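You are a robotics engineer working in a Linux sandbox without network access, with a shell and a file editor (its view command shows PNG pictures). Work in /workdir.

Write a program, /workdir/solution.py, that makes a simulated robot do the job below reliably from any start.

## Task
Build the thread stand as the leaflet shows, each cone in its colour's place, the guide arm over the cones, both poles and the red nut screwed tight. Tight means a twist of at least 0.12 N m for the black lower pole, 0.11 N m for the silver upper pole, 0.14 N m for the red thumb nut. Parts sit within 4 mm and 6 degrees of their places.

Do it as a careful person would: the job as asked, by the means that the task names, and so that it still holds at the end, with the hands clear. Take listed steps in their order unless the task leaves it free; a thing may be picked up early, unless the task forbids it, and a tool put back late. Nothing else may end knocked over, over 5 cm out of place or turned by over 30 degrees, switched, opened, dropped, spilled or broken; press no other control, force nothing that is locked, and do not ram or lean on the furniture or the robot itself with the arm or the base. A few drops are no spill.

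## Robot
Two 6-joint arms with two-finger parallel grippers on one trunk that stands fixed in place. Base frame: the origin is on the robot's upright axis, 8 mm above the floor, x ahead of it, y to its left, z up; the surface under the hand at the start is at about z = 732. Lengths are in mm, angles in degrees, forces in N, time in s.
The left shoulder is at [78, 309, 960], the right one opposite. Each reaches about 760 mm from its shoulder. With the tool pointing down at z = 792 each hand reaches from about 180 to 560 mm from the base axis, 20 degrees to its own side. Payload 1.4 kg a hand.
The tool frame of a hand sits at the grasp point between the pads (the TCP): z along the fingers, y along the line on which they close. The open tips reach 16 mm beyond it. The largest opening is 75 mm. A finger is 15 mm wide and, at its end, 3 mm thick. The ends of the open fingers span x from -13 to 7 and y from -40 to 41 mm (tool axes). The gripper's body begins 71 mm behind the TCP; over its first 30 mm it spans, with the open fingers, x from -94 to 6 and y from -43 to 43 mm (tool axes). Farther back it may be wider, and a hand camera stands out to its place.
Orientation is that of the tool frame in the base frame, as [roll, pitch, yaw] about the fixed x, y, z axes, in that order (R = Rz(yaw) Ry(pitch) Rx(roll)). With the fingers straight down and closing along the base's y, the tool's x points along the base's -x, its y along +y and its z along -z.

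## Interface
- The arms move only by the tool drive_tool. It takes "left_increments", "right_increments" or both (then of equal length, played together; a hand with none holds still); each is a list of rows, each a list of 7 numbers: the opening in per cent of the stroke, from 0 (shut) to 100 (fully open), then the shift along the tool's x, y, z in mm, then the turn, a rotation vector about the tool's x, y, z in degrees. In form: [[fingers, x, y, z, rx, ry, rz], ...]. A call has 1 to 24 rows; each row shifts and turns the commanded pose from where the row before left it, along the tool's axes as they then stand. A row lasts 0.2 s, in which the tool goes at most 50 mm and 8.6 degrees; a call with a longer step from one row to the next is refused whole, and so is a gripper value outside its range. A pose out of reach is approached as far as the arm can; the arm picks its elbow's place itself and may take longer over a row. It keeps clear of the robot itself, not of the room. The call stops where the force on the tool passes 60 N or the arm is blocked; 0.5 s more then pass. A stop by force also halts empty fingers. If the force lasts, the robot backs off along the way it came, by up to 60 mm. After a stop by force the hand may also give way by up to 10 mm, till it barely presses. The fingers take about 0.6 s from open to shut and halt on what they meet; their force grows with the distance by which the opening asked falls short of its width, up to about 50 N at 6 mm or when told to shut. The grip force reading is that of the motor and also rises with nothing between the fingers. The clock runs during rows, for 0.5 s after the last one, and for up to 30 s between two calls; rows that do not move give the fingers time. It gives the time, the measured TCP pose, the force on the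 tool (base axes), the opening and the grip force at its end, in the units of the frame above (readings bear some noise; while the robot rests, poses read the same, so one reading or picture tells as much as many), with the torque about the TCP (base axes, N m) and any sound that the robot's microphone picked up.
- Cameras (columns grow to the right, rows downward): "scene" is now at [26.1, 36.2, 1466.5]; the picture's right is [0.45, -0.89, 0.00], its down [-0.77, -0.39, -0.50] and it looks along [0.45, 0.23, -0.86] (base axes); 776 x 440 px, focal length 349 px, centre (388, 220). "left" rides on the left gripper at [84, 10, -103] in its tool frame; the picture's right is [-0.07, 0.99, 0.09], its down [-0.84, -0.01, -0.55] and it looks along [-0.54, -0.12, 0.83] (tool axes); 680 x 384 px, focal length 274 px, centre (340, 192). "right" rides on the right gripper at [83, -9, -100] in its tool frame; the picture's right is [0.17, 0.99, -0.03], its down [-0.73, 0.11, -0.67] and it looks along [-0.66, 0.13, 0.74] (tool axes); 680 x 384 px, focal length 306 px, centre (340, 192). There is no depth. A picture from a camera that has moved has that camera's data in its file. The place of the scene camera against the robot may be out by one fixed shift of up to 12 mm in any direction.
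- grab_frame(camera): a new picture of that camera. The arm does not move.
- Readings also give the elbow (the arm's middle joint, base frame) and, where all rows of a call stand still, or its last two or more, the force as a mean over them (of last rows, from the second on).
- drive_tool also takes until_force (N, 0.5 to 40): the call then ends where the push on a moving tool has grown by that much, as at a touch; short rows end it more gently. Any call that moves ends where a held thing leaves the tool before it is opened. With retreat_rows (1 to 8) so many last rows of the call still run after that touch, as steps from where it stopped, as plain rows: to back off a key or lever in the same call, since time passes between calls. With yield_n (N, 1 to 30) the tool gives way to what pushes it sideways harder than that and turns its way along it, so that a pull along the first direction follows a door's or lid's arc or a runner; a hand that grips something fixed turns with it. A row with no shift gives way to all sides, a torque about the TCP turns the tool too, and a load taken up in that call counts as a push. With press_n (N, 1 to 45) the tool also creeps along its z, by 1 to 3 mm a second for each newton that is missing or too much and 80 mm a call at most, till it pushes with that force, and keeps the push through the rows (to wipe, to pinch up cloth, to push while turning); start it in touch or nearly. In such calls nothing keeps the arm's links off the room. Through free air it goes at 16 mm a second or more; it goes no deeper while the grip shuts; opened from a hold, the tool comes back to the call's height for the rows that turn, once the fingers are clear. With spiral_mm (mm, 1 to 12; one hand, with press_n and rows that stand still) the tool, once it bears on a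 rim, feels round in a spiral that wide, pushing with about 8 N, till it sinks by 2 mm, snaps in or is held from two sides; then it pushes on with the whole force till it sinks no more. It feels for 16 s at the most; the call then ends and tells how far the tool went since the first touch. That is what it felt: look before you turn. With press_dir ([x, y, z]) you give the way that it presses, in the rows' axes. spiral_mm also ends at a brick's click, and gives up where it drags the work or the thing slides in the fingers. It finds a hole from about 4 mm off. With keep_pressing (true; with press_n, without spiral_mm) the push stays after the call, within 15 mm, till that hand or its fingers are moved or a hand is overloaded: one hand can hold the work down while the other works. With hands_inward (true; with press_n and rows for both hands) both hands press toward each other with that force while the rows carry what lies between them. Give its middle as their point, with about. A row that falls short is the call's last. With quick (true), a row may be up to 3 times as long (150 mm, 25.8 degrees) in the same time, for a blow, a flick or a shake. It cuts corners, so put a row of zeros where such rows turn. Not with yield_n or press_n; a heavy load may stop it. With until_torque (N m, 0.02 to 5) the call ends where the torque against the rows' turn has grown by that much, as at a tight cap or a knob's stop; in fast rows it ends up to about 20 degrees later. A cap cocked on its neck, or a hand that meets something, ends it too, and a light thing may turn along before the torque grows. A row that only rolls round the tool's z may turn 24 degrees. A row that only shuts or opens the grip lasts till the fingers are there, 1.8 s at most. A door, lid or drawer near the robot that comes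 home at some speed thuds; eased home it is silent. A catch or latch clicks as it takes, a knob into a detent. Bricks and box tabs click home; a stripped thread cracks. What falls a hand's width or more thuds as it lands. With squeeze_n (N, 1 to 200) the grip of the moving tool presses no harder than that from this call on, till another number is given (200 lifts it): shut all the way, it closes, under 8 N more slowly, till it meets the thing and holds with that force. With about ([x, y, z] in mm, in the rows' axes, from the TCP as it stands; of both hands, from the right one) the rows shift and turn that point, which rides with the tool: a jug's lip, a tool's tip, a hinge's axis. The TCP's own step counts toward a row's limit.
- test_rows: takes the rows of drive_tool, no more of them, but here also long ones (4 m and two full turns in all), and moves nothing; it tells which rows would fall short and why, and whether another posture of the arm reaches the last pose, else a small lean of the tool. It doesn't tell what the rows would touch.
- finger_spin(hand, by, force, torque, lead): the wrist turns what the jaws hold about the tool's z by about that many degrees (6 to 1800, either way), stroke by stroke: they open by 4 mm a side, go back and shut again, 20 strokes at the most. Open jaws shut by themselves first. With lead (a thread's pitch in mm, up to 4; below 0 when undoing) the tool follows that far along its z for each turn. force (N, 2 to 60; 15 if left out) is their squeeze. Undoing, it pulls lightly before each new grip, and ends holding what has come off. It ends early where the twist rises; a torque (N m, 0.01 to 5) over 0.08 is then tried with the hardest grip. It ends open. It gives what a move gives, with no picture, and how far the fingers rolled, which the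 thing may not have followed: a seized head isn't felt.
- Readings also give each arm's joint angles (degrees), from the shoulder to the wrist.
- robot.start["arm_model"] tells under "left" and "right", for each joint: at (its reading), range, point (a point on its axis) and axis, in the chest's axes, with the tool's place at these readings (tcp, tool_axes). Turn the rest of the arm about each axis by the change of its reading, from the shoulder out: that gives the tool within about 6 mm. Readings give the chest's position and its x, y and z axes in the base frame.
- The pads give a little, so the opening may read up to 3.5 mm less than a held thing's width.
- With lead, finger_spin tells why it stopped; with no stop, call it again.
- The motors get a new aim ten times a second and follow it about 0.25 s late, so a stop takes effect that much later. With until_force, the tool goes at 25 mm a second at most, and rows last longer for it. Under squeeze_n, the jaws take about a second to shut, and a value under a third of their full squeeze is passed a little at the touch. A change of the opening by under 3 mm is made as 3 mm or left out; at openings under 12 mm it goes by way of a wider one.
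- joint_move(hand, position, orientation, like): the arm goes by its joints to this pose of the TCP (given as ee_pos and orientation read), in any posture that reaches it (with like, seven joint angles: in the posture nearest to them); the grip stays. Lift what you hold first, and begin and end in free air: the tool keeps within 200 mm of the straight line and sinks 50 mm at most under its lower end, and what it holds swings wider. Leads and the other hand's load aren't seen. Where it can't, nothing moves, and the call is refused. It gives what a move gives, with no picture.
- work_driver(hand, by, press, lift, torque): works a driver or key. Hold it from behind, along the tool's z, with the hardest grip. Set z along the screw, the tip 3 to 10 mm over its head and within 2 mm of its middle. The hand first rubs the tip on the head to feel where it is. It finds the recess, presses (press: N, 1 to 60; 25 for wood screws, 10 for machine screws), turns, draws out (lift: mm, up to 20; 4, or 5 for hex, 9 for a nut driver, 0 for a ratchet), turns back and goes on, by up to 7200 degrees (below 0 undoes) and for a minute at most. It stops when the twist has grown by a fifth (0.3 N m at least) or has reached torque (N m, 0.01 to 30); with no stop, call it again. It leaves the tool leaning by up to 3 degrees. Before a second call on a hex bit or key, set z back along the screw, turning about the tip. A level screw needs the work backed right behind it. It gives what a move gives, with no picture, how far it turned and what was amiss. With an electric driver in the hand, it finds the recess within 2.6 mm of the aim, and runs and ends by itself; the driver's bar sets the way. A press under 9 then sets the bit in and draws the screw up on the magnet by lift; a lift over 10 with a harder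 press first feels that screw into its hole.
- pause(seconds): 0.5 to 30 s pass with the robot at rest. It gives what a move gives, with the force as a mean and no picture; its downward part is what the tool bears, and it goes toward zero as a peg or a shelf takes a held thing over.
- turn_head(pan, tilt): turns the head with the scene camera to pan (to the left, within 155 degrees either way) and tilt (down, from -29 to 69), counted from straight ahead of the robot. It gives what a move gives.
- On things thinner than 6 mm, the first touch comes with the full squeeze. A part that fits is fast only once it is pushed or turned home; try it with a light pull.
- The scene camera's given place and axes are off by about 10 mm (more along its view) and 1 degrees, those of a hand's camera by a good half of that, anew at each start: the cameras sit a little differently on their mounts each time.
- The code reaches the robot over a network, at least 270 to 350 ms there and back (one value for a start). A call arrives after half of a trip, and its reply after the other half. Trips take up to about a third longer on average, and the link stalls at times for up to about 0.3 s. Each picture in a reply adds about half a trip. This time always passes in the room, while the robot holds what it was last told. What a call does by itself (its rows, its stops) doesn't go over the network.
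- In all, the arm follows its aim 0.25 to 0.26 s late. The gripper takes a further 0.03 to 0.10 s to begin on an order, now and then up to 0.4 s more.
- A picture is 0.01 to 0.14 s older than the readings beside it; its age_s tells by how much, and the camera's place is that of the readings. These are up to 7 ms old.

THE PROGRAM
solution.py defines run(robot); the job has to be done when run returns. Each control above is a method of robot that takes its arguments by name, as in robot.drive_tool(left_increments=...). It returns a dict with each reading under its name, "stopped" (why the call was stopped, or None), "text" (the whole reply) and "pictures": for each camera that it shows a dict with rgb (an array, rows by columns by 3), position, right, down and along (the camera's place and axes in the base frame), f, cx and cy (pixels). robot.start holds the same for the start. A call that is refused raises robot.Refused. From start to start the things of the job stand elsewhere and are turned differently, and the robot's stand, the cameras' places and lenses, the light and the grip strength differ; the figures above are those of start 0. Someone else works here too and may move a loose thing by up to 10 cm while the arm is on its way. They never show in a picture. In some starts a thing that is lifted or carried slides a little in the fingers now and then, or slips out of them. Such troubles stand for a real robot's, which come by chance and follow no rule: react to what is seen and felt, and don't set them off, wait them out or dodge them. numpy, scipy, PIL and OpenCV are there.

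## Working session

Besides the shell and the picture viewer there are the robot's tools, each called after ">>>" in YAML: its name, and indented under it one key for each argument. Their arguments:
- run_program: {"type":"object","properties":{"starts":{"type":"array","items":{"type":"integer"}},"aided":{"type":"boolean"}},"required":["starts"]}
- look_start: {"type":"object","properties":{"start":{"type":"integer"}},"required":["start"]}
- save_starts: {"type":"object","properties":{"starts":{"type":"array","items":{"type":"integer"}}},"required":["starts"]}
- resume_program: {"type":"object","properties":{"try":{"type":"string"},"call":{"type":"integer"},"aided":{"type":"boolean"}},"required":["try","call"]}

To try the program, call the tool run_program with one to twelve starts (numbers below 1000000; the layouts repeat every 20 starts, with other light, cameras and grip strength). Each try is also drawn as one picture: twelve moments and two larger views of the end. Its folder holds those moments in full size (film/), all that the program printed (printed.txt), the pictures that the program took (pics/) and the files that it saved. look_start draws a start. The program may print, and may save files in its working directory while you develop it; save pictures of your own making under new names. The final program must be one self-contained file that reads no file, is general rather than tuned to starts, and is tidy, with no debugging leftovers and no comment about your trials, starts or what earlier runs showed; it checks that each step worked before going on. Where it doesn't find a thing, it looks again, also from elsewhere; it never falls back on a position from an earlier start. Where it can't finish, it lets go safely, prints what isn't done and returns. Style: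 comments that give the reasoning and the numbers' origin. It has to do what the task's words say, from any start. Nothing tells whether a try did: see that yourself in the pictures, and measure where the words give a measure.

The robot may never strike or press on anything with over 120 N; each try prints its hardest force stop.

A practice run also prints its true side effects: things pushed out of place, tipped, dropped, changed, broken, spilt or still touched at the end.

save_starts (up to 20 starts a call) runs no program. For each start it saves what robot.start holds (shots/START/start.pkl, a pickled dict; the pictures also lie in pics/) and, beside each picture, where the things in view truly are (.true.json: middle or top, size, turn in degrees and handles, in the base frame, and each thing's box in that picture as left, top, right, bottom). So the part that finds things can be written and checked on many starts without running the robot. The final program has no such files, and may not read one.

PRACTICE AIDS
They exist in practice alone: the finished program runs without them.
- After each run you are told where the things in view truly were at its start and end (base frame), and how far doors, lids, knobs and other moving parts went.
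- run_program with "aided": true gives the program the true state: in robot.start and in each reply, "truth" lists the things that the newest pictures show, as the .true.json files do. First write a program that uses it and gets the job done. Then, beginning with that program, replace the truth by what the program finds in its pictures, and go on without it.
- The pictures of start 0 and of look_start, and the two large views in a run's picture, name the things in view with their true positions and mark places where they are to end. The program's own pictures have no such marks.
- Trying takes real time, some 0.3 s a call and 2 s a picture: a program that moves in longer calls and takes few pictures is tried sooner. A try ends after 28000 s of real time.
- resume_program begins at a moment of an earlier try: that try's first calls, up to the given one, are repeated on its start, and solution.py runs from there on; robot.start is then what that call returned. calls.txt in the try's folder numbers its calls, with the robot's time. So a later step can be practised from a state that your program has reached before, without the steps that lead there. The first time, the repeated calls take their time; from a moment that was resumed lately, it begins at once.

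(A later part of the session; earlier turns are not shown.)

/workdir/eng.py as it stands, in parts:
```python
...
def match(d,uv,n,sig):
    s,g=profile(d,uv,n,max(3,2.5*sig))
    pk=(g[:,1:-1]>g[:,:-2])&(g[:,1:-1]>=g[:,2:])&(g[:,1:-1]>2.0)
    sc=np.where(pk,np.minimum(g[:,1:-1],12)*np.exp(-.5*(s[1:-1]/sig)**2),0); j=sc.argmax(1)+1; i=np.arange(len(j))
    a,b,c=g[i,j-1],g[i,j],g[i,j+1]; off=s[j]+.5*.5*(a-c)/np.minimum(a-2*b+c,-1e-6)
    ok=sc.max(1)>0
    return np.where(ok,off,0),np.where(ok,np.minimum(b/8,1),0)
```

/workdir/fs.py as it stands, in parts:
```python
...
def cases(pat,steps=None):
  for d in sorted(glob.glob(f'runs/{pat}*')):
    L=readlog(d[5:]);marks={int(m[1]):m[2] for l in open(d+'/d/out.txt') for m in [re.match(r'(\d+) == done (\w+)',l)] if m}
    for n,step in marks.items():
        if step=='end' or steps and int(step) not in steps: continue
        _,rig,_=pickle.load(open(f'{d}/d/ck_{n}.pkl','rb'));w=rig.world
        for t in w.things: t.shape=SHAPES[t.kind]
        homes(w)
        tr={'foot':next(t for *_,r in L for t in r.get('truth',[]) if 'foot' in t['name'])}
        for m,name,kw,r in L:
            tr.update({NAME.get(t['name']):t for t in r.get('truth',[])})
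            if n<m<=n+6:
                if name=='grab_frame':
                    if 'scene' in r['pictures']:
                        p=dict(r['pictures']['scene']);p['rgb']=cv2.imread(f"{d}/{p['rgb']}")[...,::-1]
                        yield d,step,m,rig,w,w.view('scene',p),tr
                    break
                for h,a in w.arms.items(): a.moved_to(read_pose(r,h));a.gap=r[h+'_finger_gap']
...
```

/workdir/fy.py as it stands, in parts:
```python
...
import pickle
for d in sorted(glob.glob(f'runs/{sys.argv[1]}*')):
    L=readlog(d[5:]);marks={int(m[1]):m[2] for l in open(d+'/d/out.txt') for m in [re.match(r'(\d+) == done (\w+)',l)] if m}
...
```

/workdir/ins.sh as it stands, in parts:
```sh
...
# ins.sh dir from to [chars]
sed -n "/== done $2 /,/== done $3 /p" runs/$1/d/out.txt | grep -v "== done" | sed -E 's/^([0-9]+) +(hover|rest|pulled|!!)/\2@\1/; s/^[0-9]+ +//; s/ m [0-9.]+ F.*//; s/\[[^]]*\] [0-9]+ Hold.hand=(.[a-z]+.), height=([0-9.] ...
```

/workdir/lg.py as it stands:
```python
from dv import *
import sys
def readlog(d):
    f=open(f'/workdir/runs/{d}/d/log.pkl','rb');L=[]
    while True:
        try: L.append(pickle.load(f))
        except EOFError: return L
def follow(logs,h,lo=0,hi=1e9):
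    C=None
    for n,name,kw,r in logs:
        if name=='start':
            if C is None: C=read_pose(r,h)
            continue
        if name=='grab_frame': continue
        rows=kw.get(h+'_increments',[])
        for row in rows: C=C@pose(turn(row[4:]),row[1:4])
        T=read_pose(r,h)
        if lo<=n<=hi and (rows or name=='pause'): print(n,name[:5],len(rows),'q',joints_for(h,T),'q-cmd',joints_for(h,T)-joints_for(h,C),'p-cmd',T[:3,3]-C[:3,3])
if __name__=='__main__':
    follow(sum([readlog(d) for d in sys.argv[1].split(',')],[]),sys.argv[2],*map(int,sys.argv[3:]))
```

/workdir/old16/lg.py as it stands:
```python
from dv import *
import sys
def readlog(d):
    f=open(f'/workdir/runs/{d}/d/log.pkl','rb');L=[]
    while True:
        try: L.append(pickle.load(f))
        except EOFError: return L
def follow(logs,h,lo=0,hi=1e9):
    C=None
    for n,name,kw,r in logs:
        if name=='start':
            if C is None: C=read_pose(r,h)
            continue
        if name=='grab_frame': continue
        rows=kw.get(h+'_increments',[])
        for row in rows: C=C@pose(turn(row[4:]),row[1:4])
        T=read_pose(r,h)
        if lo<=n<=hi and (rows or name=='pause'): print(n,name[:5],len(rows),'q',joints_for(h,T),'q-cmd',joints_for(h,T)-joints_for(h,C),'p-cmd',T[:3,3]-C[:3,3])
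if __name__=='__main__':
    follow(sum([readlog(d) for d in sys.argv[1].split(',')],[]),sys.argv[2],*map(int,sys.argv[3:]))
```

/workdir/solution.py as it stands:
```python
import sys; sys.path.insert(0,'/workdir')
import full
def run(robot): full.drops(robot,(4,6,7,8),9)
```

```bash
cd /workdir && cat > dl.py <<'E'
"""compact story of the steps with a drop or trouble, with the true pose of the part"""
import sys,re;sys.path[:0]=['/workdir']
from lg import *
def story(d,limit=40,only=None):
    L=readlog(d[5:]);lines=[];tr={};state={};hist={}
    for n,name,kw,r in L: hist[n]=r.get('truth',[])
    txt=re.sub(r'\n \[',' [',open(d+'/d/out.txt').read());kind=None;out=[];prev=None
    for l in txt.split('\n'):
        m=re.match(r'(\d+) +(.*)',l)
        if not m: continue
        n,s=int(m[1]),m[2]
        if s.startswith('== done'):
            if any('!!' in o for o in out) and (only is None or s.split()[2] in only): print(d[-3:],s[8:28],':',' ; '.join(out[:limit]))
            out=[];continue
        if re.match('refit|lower \d|stir|hover|stroke|final|> heard|pulled|skew|pinch',s): continue
        s=re.sub(r'(\d)\.\d+ ',r'\1 ',s) if not s.startswith('exam') else s
        s=re.sub(r'(\d\d)\.\d*',r'\1',s);s=re.sub(r"Hold\(hand='(.)\w+', height=([\d.]+), bite=[\d.]+, pitch=(-?\d+), side=(\w+)\)",r'\1 h\2 p\3',s)
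        s=re.sub(r'Trying again: (the )?|array|np.float64|; the commanded.*|arm was stopped: ','',s);s=re.sub(r' +',' ',s).replace('[ ','[')
        if s!=prev: out.append('%d %s'%(n,s[:90]))
        prev=s
if __name__=='__main__':
    for d in sorted(glob.glob(f'runs/{sys.argv[1]}*')): story(d,int(sys.argv[2]) if len(sys.argv)>2 else 40,sys.argv[3:] or None)
E
python3 dl.py 031 16
```

```text
421 end t=468 real 347 c : 79 lower pole [594 -181 757] 21 r h95 p66 True ; 94 DROP lower pole [704 58 195] ; 94 !! right None ; 99 forgot [('eyelet', [602, 35])] found 19 ; 107 examined lower pole 0.95 [529 0.89 744 ] (([632 , 57, 744]), 90) False ; 107 !! no hand can bring a lower pole to its seat ; 122 examined lower pole 0.93 [631 57 744] (([632, 57, 744 ]), 90) False ; 122 !! no hand can bring a lower pole to its seat ; 144 examined lower pole 0.59 [600 -453 748] (([592, -337, 744]), 90) False ; 152 examined lower pole 0.00 [505 -56 744] [] False ; 160 examined lower pole 0.93 [615 74 763] (([632 , 57, 744]), 90) False ; 160 !! no hand can bring a lower pole to its seat ; 174 examined lower pole 0.95 [632 57 745 ] (([632, 57 , 744]), 90) False ; 174 !! no hand can bring a lower pole to its seat ; 201 examined lower pole 0.95 [645 65 744] (([632, 57, 744]), 90) False ; 201 !! no hand can bring a lower pole to its seat
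422 4 fit_part lower pol : 71 lower pole [523 -64 756] 3 l h95 p36 True ; 92 DROP lower pole [554 116 61] ; 92 !! left None ; 103 examined lower pole 0.95 [552 101 735] (([552, 102 , 735]), 0) True ; 103 lower pole [552 102 735] 1 l h95 p36 True ; 141 rest [0 0 -6.79] m 0 F [-1.5, 0.0, -3.9] 15 ; 145 left [0 0 -6.84] m 0 F [4.9, -1.6, 0.0] 34
422 6 fit_part spindle t : 260 spindle [462 -93 743] 1 r h60 p36 True ; 279 DROP spindle [472 -61 62] ; 279 !! right None ; 284 spindle [491 -131 743] 2 r h60 p36 True ; 319 rest [0 0 -15] m 1 F [1.5, 2.2, 2.8] 6.5 ; 322 left [0 0 -13] m 0 F [4.2, 5.0, -1.3] 25
422 end t=862 real 698 c : 326 spindle [519 -169 743] 12 l h60 p56 True ; 345 DROP spindle [581 -29 211] ; 345 !! left None ; 357 examined spindle 0.61 [506 -162 762] (([551, -166, 759]), 90) False ; 357 !! no hand can bring a spindle to its seat ; 367 examined spindle 0.54 [515 -167 756] (([492, -87, 759]), 90) False ; 367 !! no hand can bring a spindle to its seat ; 377 examined spindle 0.74 [398 160 757] (([424, 173, 757]), 90) False ; 377 spindle [424 173 757] 97 l h85 p72 True ; 399 !! spindle slipped out of the fingers ; 411 examined spindle 0.56 [515 -169 756 ] (([500, -97, 759]), 90) False ; 411 !! no hand can bring a spindle to its seat ; 421 examined spindle 0.57 [431 58 754 ] (([523, 68, 739]), 90) False ; 421 !! no hand can bring a spindle to its seat ; 431 examined spindle 0.55 [516 -167 756] (([557, -174, 759]), 90) False ; 431 !! no hand can bring a spindle to its seat
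423 end t=765 real 558 c : 73 lower pole [564 -188 766] 20 l h95 p66 True ; 88 DROP lower pole [637 -11 58] ; 88 !! left None ; 101 examined lower pole 0.50 [614 -57 753] (([645, -80, 753]), 90) False ; 110 examined lower pole 0.97 [524 21 754] (([614, -54, 754]), 90) False ; 110 lower pole [614 -54 754] 314 r h65 p-42 [[0. 0. 1. ] [430 -380 745]] ; 133 forgot [('lower pole', [430, -380])] found 1 ; 141 examined lower pole 0.48 [431 -379 754] (([293, -428, 754]), 90) False ; 149 examined lower pole 0.52 [533 -353 754] (([538, -309, 754]), 90) False ; 158 examined lower pole 0.54 [284 -410 754 ] (([405, -424, 754 ]), 90) False ; 175 examined lower pole 0.00 [504 -84 749] [] False ; 180 examined lower pole 0.00 [453 -50 754 ] [] False ; 189 examined lower pole 0.93 [572 128 754] (([546, 151, 754]), 90) False ; 189 !! no hand can bring a lower pole to its seat ; 208 examined lower pole 0.55 [394 -370 755] (([501, -417, 754]), 90) False ; 231 examined lower pole 0.92 [568 131 754] (([449, 228, 754]), 90) False
424 4 fit_part lower pol : 70 lower pole [494 -327 764] 6 r h95 p42 True ; 86 DROP lower pole [602 14 108] ; 86 !! right None ; 98 examined lower pole 0.95 [362 -118 752] (([451, -192, 752]), 90) False ; 98 lower pole [451 -192 752] 82 r h95 p66 True ; 127 rest [0 -0 -6.63] m 0 F [-8.0, -6.6, 5.0] 15 ; 131 left [0 -0 -6.48] m 0 F [3.9, 2.7, -1.3] 34
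424 6 fit_part spindle t : 273 stand moved ((12), (21)) 0.42>0.95 ; 273 spindle [411 -228 752] 4 r h60 p36 True ; 289 DROP spindle [470 -98 56] ; 289 !! right None ; 293 forgot [('eyelet', [546, -125])] found 19 ; 294 forgot [('eyelet', [813, -262])] found 19 ; 294 spindle [410 -275 752] 2 r h60 p36 True ; 323 rest [0 0 -15] m 1 F [-5.2, -4.2, 2.4] 6.3 ; 326 left [0 0 -13] m 0 F [2.3, 2.5, -2.6] 25
424 end t=866 real 699 c : 330 spindle [409 -321 752] 8 r h60 p36 True ; 347 DROP spindle [507 -272 184] ; 347 !! right None ; 358 examined spindle 1.00 [397 -314 772] (([411, -334, 768]), 90) False ; 358 !! no hand can bring a spindle to its seat ; 368 examined spindle 0.83 [405 -340 764] (([411, -293, 768]), 90) False ; 368 spindle [411 -293 768] 75 r h60 p48 True ; 386 !! spindle slipped out of the fingers ; 398 examined spindle 0.81 [423 -255 768] (([498, -344, 768]), 90) False ; 398 spindle [498 -344 768] 86 r h85 p66 True ; 416 !! spindle slipped out of the fingers ; 428 examined spindle 0.87 [399 -309 768] (([398 , -339, 768]), 90) False ; 428 spindle [398 -339 768] 113 r h85 p78 True ; 434 > stops so far: 1, the hardest at 60 N | stopped in row 2 (right hand): the force on the t ; 435 > stops so far: 1, the hardest at 60 N ; 438 > stops so far: 2, the hardest at 64 N | stopped in row 2 (right hand): the force on the t
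425 4 fit_part lower pol : 121 lower pole [499 -238 755] 3 r h95 p36 True ; 136 DROP lower pole [560 -39 65] ; 136 !! right None ; 147 examined lower pole 0.92 [559 -81 734 ] (([558, -82, 734]), 0) False ; 147 lower pole [558 -82 734] 2 r h95 p36 True ; 175 rest [0 -0 -6.96] m 0 F [9.5, 5.4, 0.6] 16 ; 179 left [-0 -0 -7.44] m 1 F [6.1, 2.8, 0.4] 34
425 6 fit_part spindle t : 287 spindle [418 -201 741] 7 l h60 p48 True ; 309 DROP spindle [486 -80 74] ; 309 !! left None ; 314 spindle [413 -249 741] 8 r h60 p45 True ; 342 rest [0 0 -15 ] m 1 F [0.0, -1.1, 5.8] 6.6 ; 345 left [0 -0 -14] m 0 F [2.9, 2.9, -1.9] 25
425 7 fit_part spindle t : 348 spindle [408 -297 741 ] 2 r h60 p36 True ; 362 DROP spindle [442 -60 181] ; 362 !! right None ; 373 examined spindle 0.70 [479 -105 756] (([479 , -106, 756]), 90) False ; 373 !! no hand can bring a spindle to its seat ; 383 examined spindle 0.43 [417 -190 755] (([422, -170 , 755]), 0) False ; 391 examined spindle 0.72 [472 -104 756 ] (([516, -8.97, 756]), 90) False ; 391 !! no hand can bring a spindle to its seat ; 401 examined spindle 0.78 [309 -138 737] (([306, -140, 737]), 90) False ; 401 spindle [306 -140 737] 78 r h85 p72 True ; 406 forgot [('guide arm', [356, -25])] found 4 ; 427 rest [1 0 -15] m 0 F [-5.1, -4.0, 5.0] 6.6 ; 430 left [-0 0 -15] m 0 F [2.7, 0.6, -4.0] 25
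425 8 fit_part spindle t : 440 examined spindle 0.76 [462 -39 753] (([461, -38, 740]), 1) True ; 440 spindle [461 -38 740] 0 l h60 p36 True ; 452 !! spindle is no longer where it was ; 462 examined spindle 0.78 [462 -40 753 ] (([464, -38, 740]), 1) True ; 462 spindle [464 -38 740] 1 l h60 p36 True ; 483 DROP spindle [505 112 59] ; 483 !! left None ; 495 examined spindle 0.67 [484 197 756] (([502, 94, 756]), 90) False ; 495 spindle [502 94 756] 135 l h60 p-42 True ; 526 rest [0 -0 -15] m 0 F [3.8, 0.3, 1.5] 6.6 ; 529 left [-0 0 -15] m 0 F [0.1, -0.2, -2.0] 25
426 4 fit_part lower pol : 78 lower pole [529 -199 755] 7 r h95 p48 True ; 93 DROP lower pole [677 -28 259] ; 93 !! right None ; 106 examined lower pole 0.97 [626 -39 743] (([626, -39, 743]), 90) False ; 106 lower pole [626 -39 743] 280 r h65 p-66 [[0 -0 0. ] [279 137 743]] ; 133 examined lower pole 0.99 [276 139 743] (([275, 140 , 748]), 92) True ; 133 lower pole [275 140 748] 57 l h95 p78 True ; 159 rest [-0 0 -8.15] m 0 F [-4.9, 2.7, -0.1] 15 ; 163 left [-0 -0 -8.19] m 0 F [2.6, -0.9, -3.0] 34
426 6 fit_part spindle t : 255 stand moved ((14), (19)) 0.56>0.95 ; 255 spindle [504 -88 743] 1 l h60 p36 True ; 274 DROP spindle [457 72 44] ; 274 !! left None ; 279 spindle [488 -131 744 ] 4 l h60 p42 True ; 316 rest [0 -0 -14] m 0 F [0.0, 0.9, -1.0] 6.2 ; 319 left [0 0 -14 ] m 0 F [3.5, -1.4, -1.6] 25
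426 7 fit_part spindle t : 323 spindle [472 -174 743] 6 l h60 p48 True ; 341 DROP spindle [478 -180 140] ; 341 !! left None ; 353 examined spindle 0.80 [409 -79 759] (([410, -79, 759]), 90) False ; 353 spindle [410 -79 759] 214 l h85 p126 [[0 -0 0. ] [260 267 740 ]] ; 386 examined spindle 0.62 [263 266 740] (([359, 246, 739 ]), 90) False ; 386 spindle [359 246 739 ] 236 l h60 p-102 [[0 0 0. ] [272 -113 740]] ; 416 examined spindle 0.76 [275 -114 740] (([276, -114, 739]), 90) False ; 416 spindle [276 -114 739] 83 r h60 p66 True ; 443 rest [0 0 -14] m 1 F [-3.8, -5.4, 1.0] 6.2 ; 446 left [-0 0 -14] m 0 F [3.8, 7.2, -3.3] 25
426 8 fit_part spindle t : 453 examined spindle 0.74 [457 109 739] (([485, 21, 758]), 90) False ; 453 spindle [485 21 758] 129 l h85 p-36 True ; 467 DROP spindle [599 80 185 ] ; 467 !! left None ; 470 stand moved ((3.7657577521972425), (1.7450591585998452)) 0.62>0.87 ; 472 examined spindle 0.00 [432 178 739] [] False ; 473 examined spindle 0.00 [423 163 739] [] False ; 481 examined spindle 0.82 [557 -25 739 ] (([555, -28, 739 ]), 90) False ; 481 spindle [555 -28 739 ] 239 r h60 p126 [[0 0 0. ] [272 -113 740]] ; 507 examined spindle 0.75 [271 -114 740] (([278, -111, 739]), 90) False ; 507 spindle [278 -111 739] 83 l h60 p66 True ; 539 rest [0 0 -14 ] m 0 F [-5.7, 1.1, 2.2] 6.2 ; 542 left [-0 0 -14] m 0 F [2.3, -1.6, -3.5] 25
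428 4 fit_part lower pol : 72 lower pole [548 -200 762] 13 r h95 p51 True ; 88 DROP lower pole [588 -58 62 ] ; 88 !! right None ; 99 examined lower pole 0.91 [586 -89 740] (([585, -89, 740]), 0) False ; 99 lower pole [585 -89 740] 9 r h95 p51 True ; 132 rest [-0 -0 -5.25] m 0 F [4.6, 2.4, -0.8] 16 ; 136 left [-0 -0 -6.83] m 0 F [5.5, 4.1, 0.2] 34
428 6 fit_part spindle t : 243 spindle [492 -134 749] 4 l h60 p42 True ; 259 DROP spindle [518 -67 69] ; 259 !! left None ; 264 spindle [478 -179 749] 8 l h60 p51 True ; 295 rest [9 -2 0.62] m 0 F [-4.5, 1.8, -1.1] 6.5 ; 313 rest [0 0 -14] m 0 F [-4.4, 2.0, 4.6] 6.5 ; 316 left [-0. -0 -14] m 0 F [1.3, 0.2, -2.5] 25
428 end t=798 real 655 c : 320 spindle [464 -225 749] 7 r h60 p36 True ; 341 DROP spindle [547 -169 123] ; 341 !! right None ; 352 examined spindle 0.92 [459 -221 769] (([481, -227, 765]), 90) False ; 352 !! no hand can bring a spindle to its seat ; 362 examined spindle 0.52 [446 -235 765 ] (([470, -219, 765 ]), 90) False ; 362 !! no hand can bring a spindle to its seat ; 372 examined spindle 0.49 [446 -235 765 ] (([472, -218, 765]), 90) False ; 372 !! no hand can bring a spindle to its seat ; 382 examined spindle 0.68 [457 -219 759] (([485, -236, 765 ]), 90) False ; 382 spindle [485 -236 765 ] 212 r h60 p108 [[0 -0 0. ] [300 -383 745]] ; 395 > stops so far: 1, the hardest at 66 N | stopped in row 2 (right hand): the force on the t ; 396 > stops so far: 1, the hardest at 66 N ; 397 > stops so far: 2, the hardest at 66 N | stopped in row 2 (right hand): the force on the t ; 398 > stops so far: 2, the hardest at 66 N ; 400 > stops so far: 3, the hardest at 69 N | stopped in row 1 (right hand): the force on the t
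436 4 fit_part lower pol : 73 lower pole [481 -340 757] 1 r h95 p36 True ; 90 DROP lower pole [655 -178 186] ; 90 !! right None ; 101 examined lower pole 0.94 [602 -230 745] (([603, -230, 745]), 90) False ; 101 lower pole [603 -230 745] 284 r h65 p-84 [[0 -0 0. ] [316 134 745]] ; 130 examined lower pole 0.99 [316 136 745] (([415, 73, 745 ]), 90) False ; 130 lower pole [415 73 745 ] 82 r h95 p78 True ; 163 rest [3 1 4.71] m 0 F [2.8, 2.9, 3.9] 16 ; 182 rest [-23 -4 -15] m 0 F [-0.3, 1.1, 4.5] 16 ; 206 rest [-15 -1 -14 ] m 0 F [-1.9, -1.9, 3.3] 16 ; 224 !! out of the right arm's reach ; 260 examined lower pole 0.98 [342 94 745] (([437, 25, 745]), 90) False ; 260 lower pole [437 25 745] 76 r h95 p60 True ; 296 rest [-0 -0 -2.58] m 0 F [6.4, 2.3, -2.0] 15 ; 304 rest [0 -0 -7.64] m 1 F [0.3, -0.2, -3.4] 15 ; 308 left [0 -0 -7.59] m 1 F [3.8, 2.0, -1.4] 35
436 6 fit_part spindle t : 405 stand moved ((4.941591706793845), (4.025242966932551)) 0.62>0.95 ; 405 spindle [415 -237 745] 5 r h60 p36 True ; 423 DROP spindle [475 -148 68] ; 423 !! right None ; 428 spindle [410 -283 745] 3 r h60 p36 True ; 451 rest [-0 0 -14] m 1 F [2.8, 2.9, 0.3] 6.5 ; 454 left [0 0 -13] m 0 F [5.5, 5.2, -2.1] 25
436 end t=1342 real 1042 : 458 spindle [405 -330 745] 3 r h60 p36 True ; 476 DROP spindle [479 -310 166] ; 476 !! right None ; 487 examined spindle 0.53 [417 -239 766] (([426, -206, 758]), 0) False ; 487 spindle [426 -206 758] 3 r h60 p36 True ; 498 forgot [('spindle', [425, -198])] found 7 ; 498 !! spindle is no longer where it was ; 508 examined spindle 0.86 [456 -171 759] (([467, -161, 759 ]), 90) False ; 508 spindle [467 -161 759 ] 123 r h60 p72 True ; 522 !! spindle slipped out of the fingers ; 535 examined spindle 0.81 [457 -170 759] (([467, -164, 759]), 90) False ; 535 spindle [467 -164 759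] 127 r h60 p72 True ; 557 !! spindle slipped out of the fingers ; 570 examined spindle 0.81 [457 -171 759 ] (([467, -161, 759]), 90) False ; 570 spindle [467 -161 759] 123 r h60 p72 True ; 587 !! spindle slipped out of the fingers/workdir/dl.py:15: SyntaxWarning: invalid escape sequence '\d'
  if re.match('refit|lower \d|stir|hover|stroke|final|> heard|pulled|skew|pinch',s): continue
```

```bash
cd /workdir; ls; wc -l src/*; df -h . | tail -1; cat f.sh build.sh
```

```text
__pycache__
ba.pkl
ba.py
ba2.py
build.sh
bz.py
chk.py
chk0.png
chk1.png
ckl.py
core.py
dl.py
dr.py
drop.py
dv.py
eng.py
err.py
err2.py
ex.py
f.sh
fall.py
ff.py
fs.py
full.py
fy.py
gy.py
inhand.py
ins.sh
jumps.py
kfit.py
ld.py
lf.py
lg.py
lib0.py
m.png
mock.py
mont.py
nutlog.py
old16
old17
old19
old27
old28
p.py
p2.py
pics
poses.pkl
rec.py
rp.py
rr.py
runs
shots
sm.py
snap
snapt.py
solution.py
src
src_bak1
src_bak2
src_bak3
src_bak4
src_bak5
src_bak6
st.py
start0
stirx.py
stiry.py
sub.py
sv.py
svall.py
t1.py
t2.py
t3.py
t4.py
t5.py
tr.py
tt.py
v
x.sh
yaws.py
   172 src/a_geom.py
   166 src/b_shapes.py
   334 src/c_kin.py
   326 src/d_world.py
   481 src/e_find.py
   224 src/f_motion.py
   187 src/g_look.py
   228 src/h_plan.py
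   380 src/i_skills.py
   224 src/j_main.py
  2722 total
/dev/vda        252G   28G   54G  34% /
#!/bin/bash
# f.sh [args of full.go]
cd /workdir; cat src/[a-y]_*.py > core.py; echo "import sys; sys.path.insert(0,'/workdir')
import full
def run(robot): full.go(robot,$1)" > solution.py; python3 -c "import full"; python3 -m pyflakes core.py 2>/dev/null | grep -v "'trace'\|'debug'"
#!/bin/bash
# build.sh: the self-contained solution, without the practice log lines
cd /workdir; cat src/[a-y]_*.py > core.py; grep -vE '^\s*(debug|trace)\(' core.py > solution.py; python3 -c "import solution"; python3 -m pyflakes solution.py 2>/dev/null; awk 'length>120' solution.py; wc -l solution.py
```

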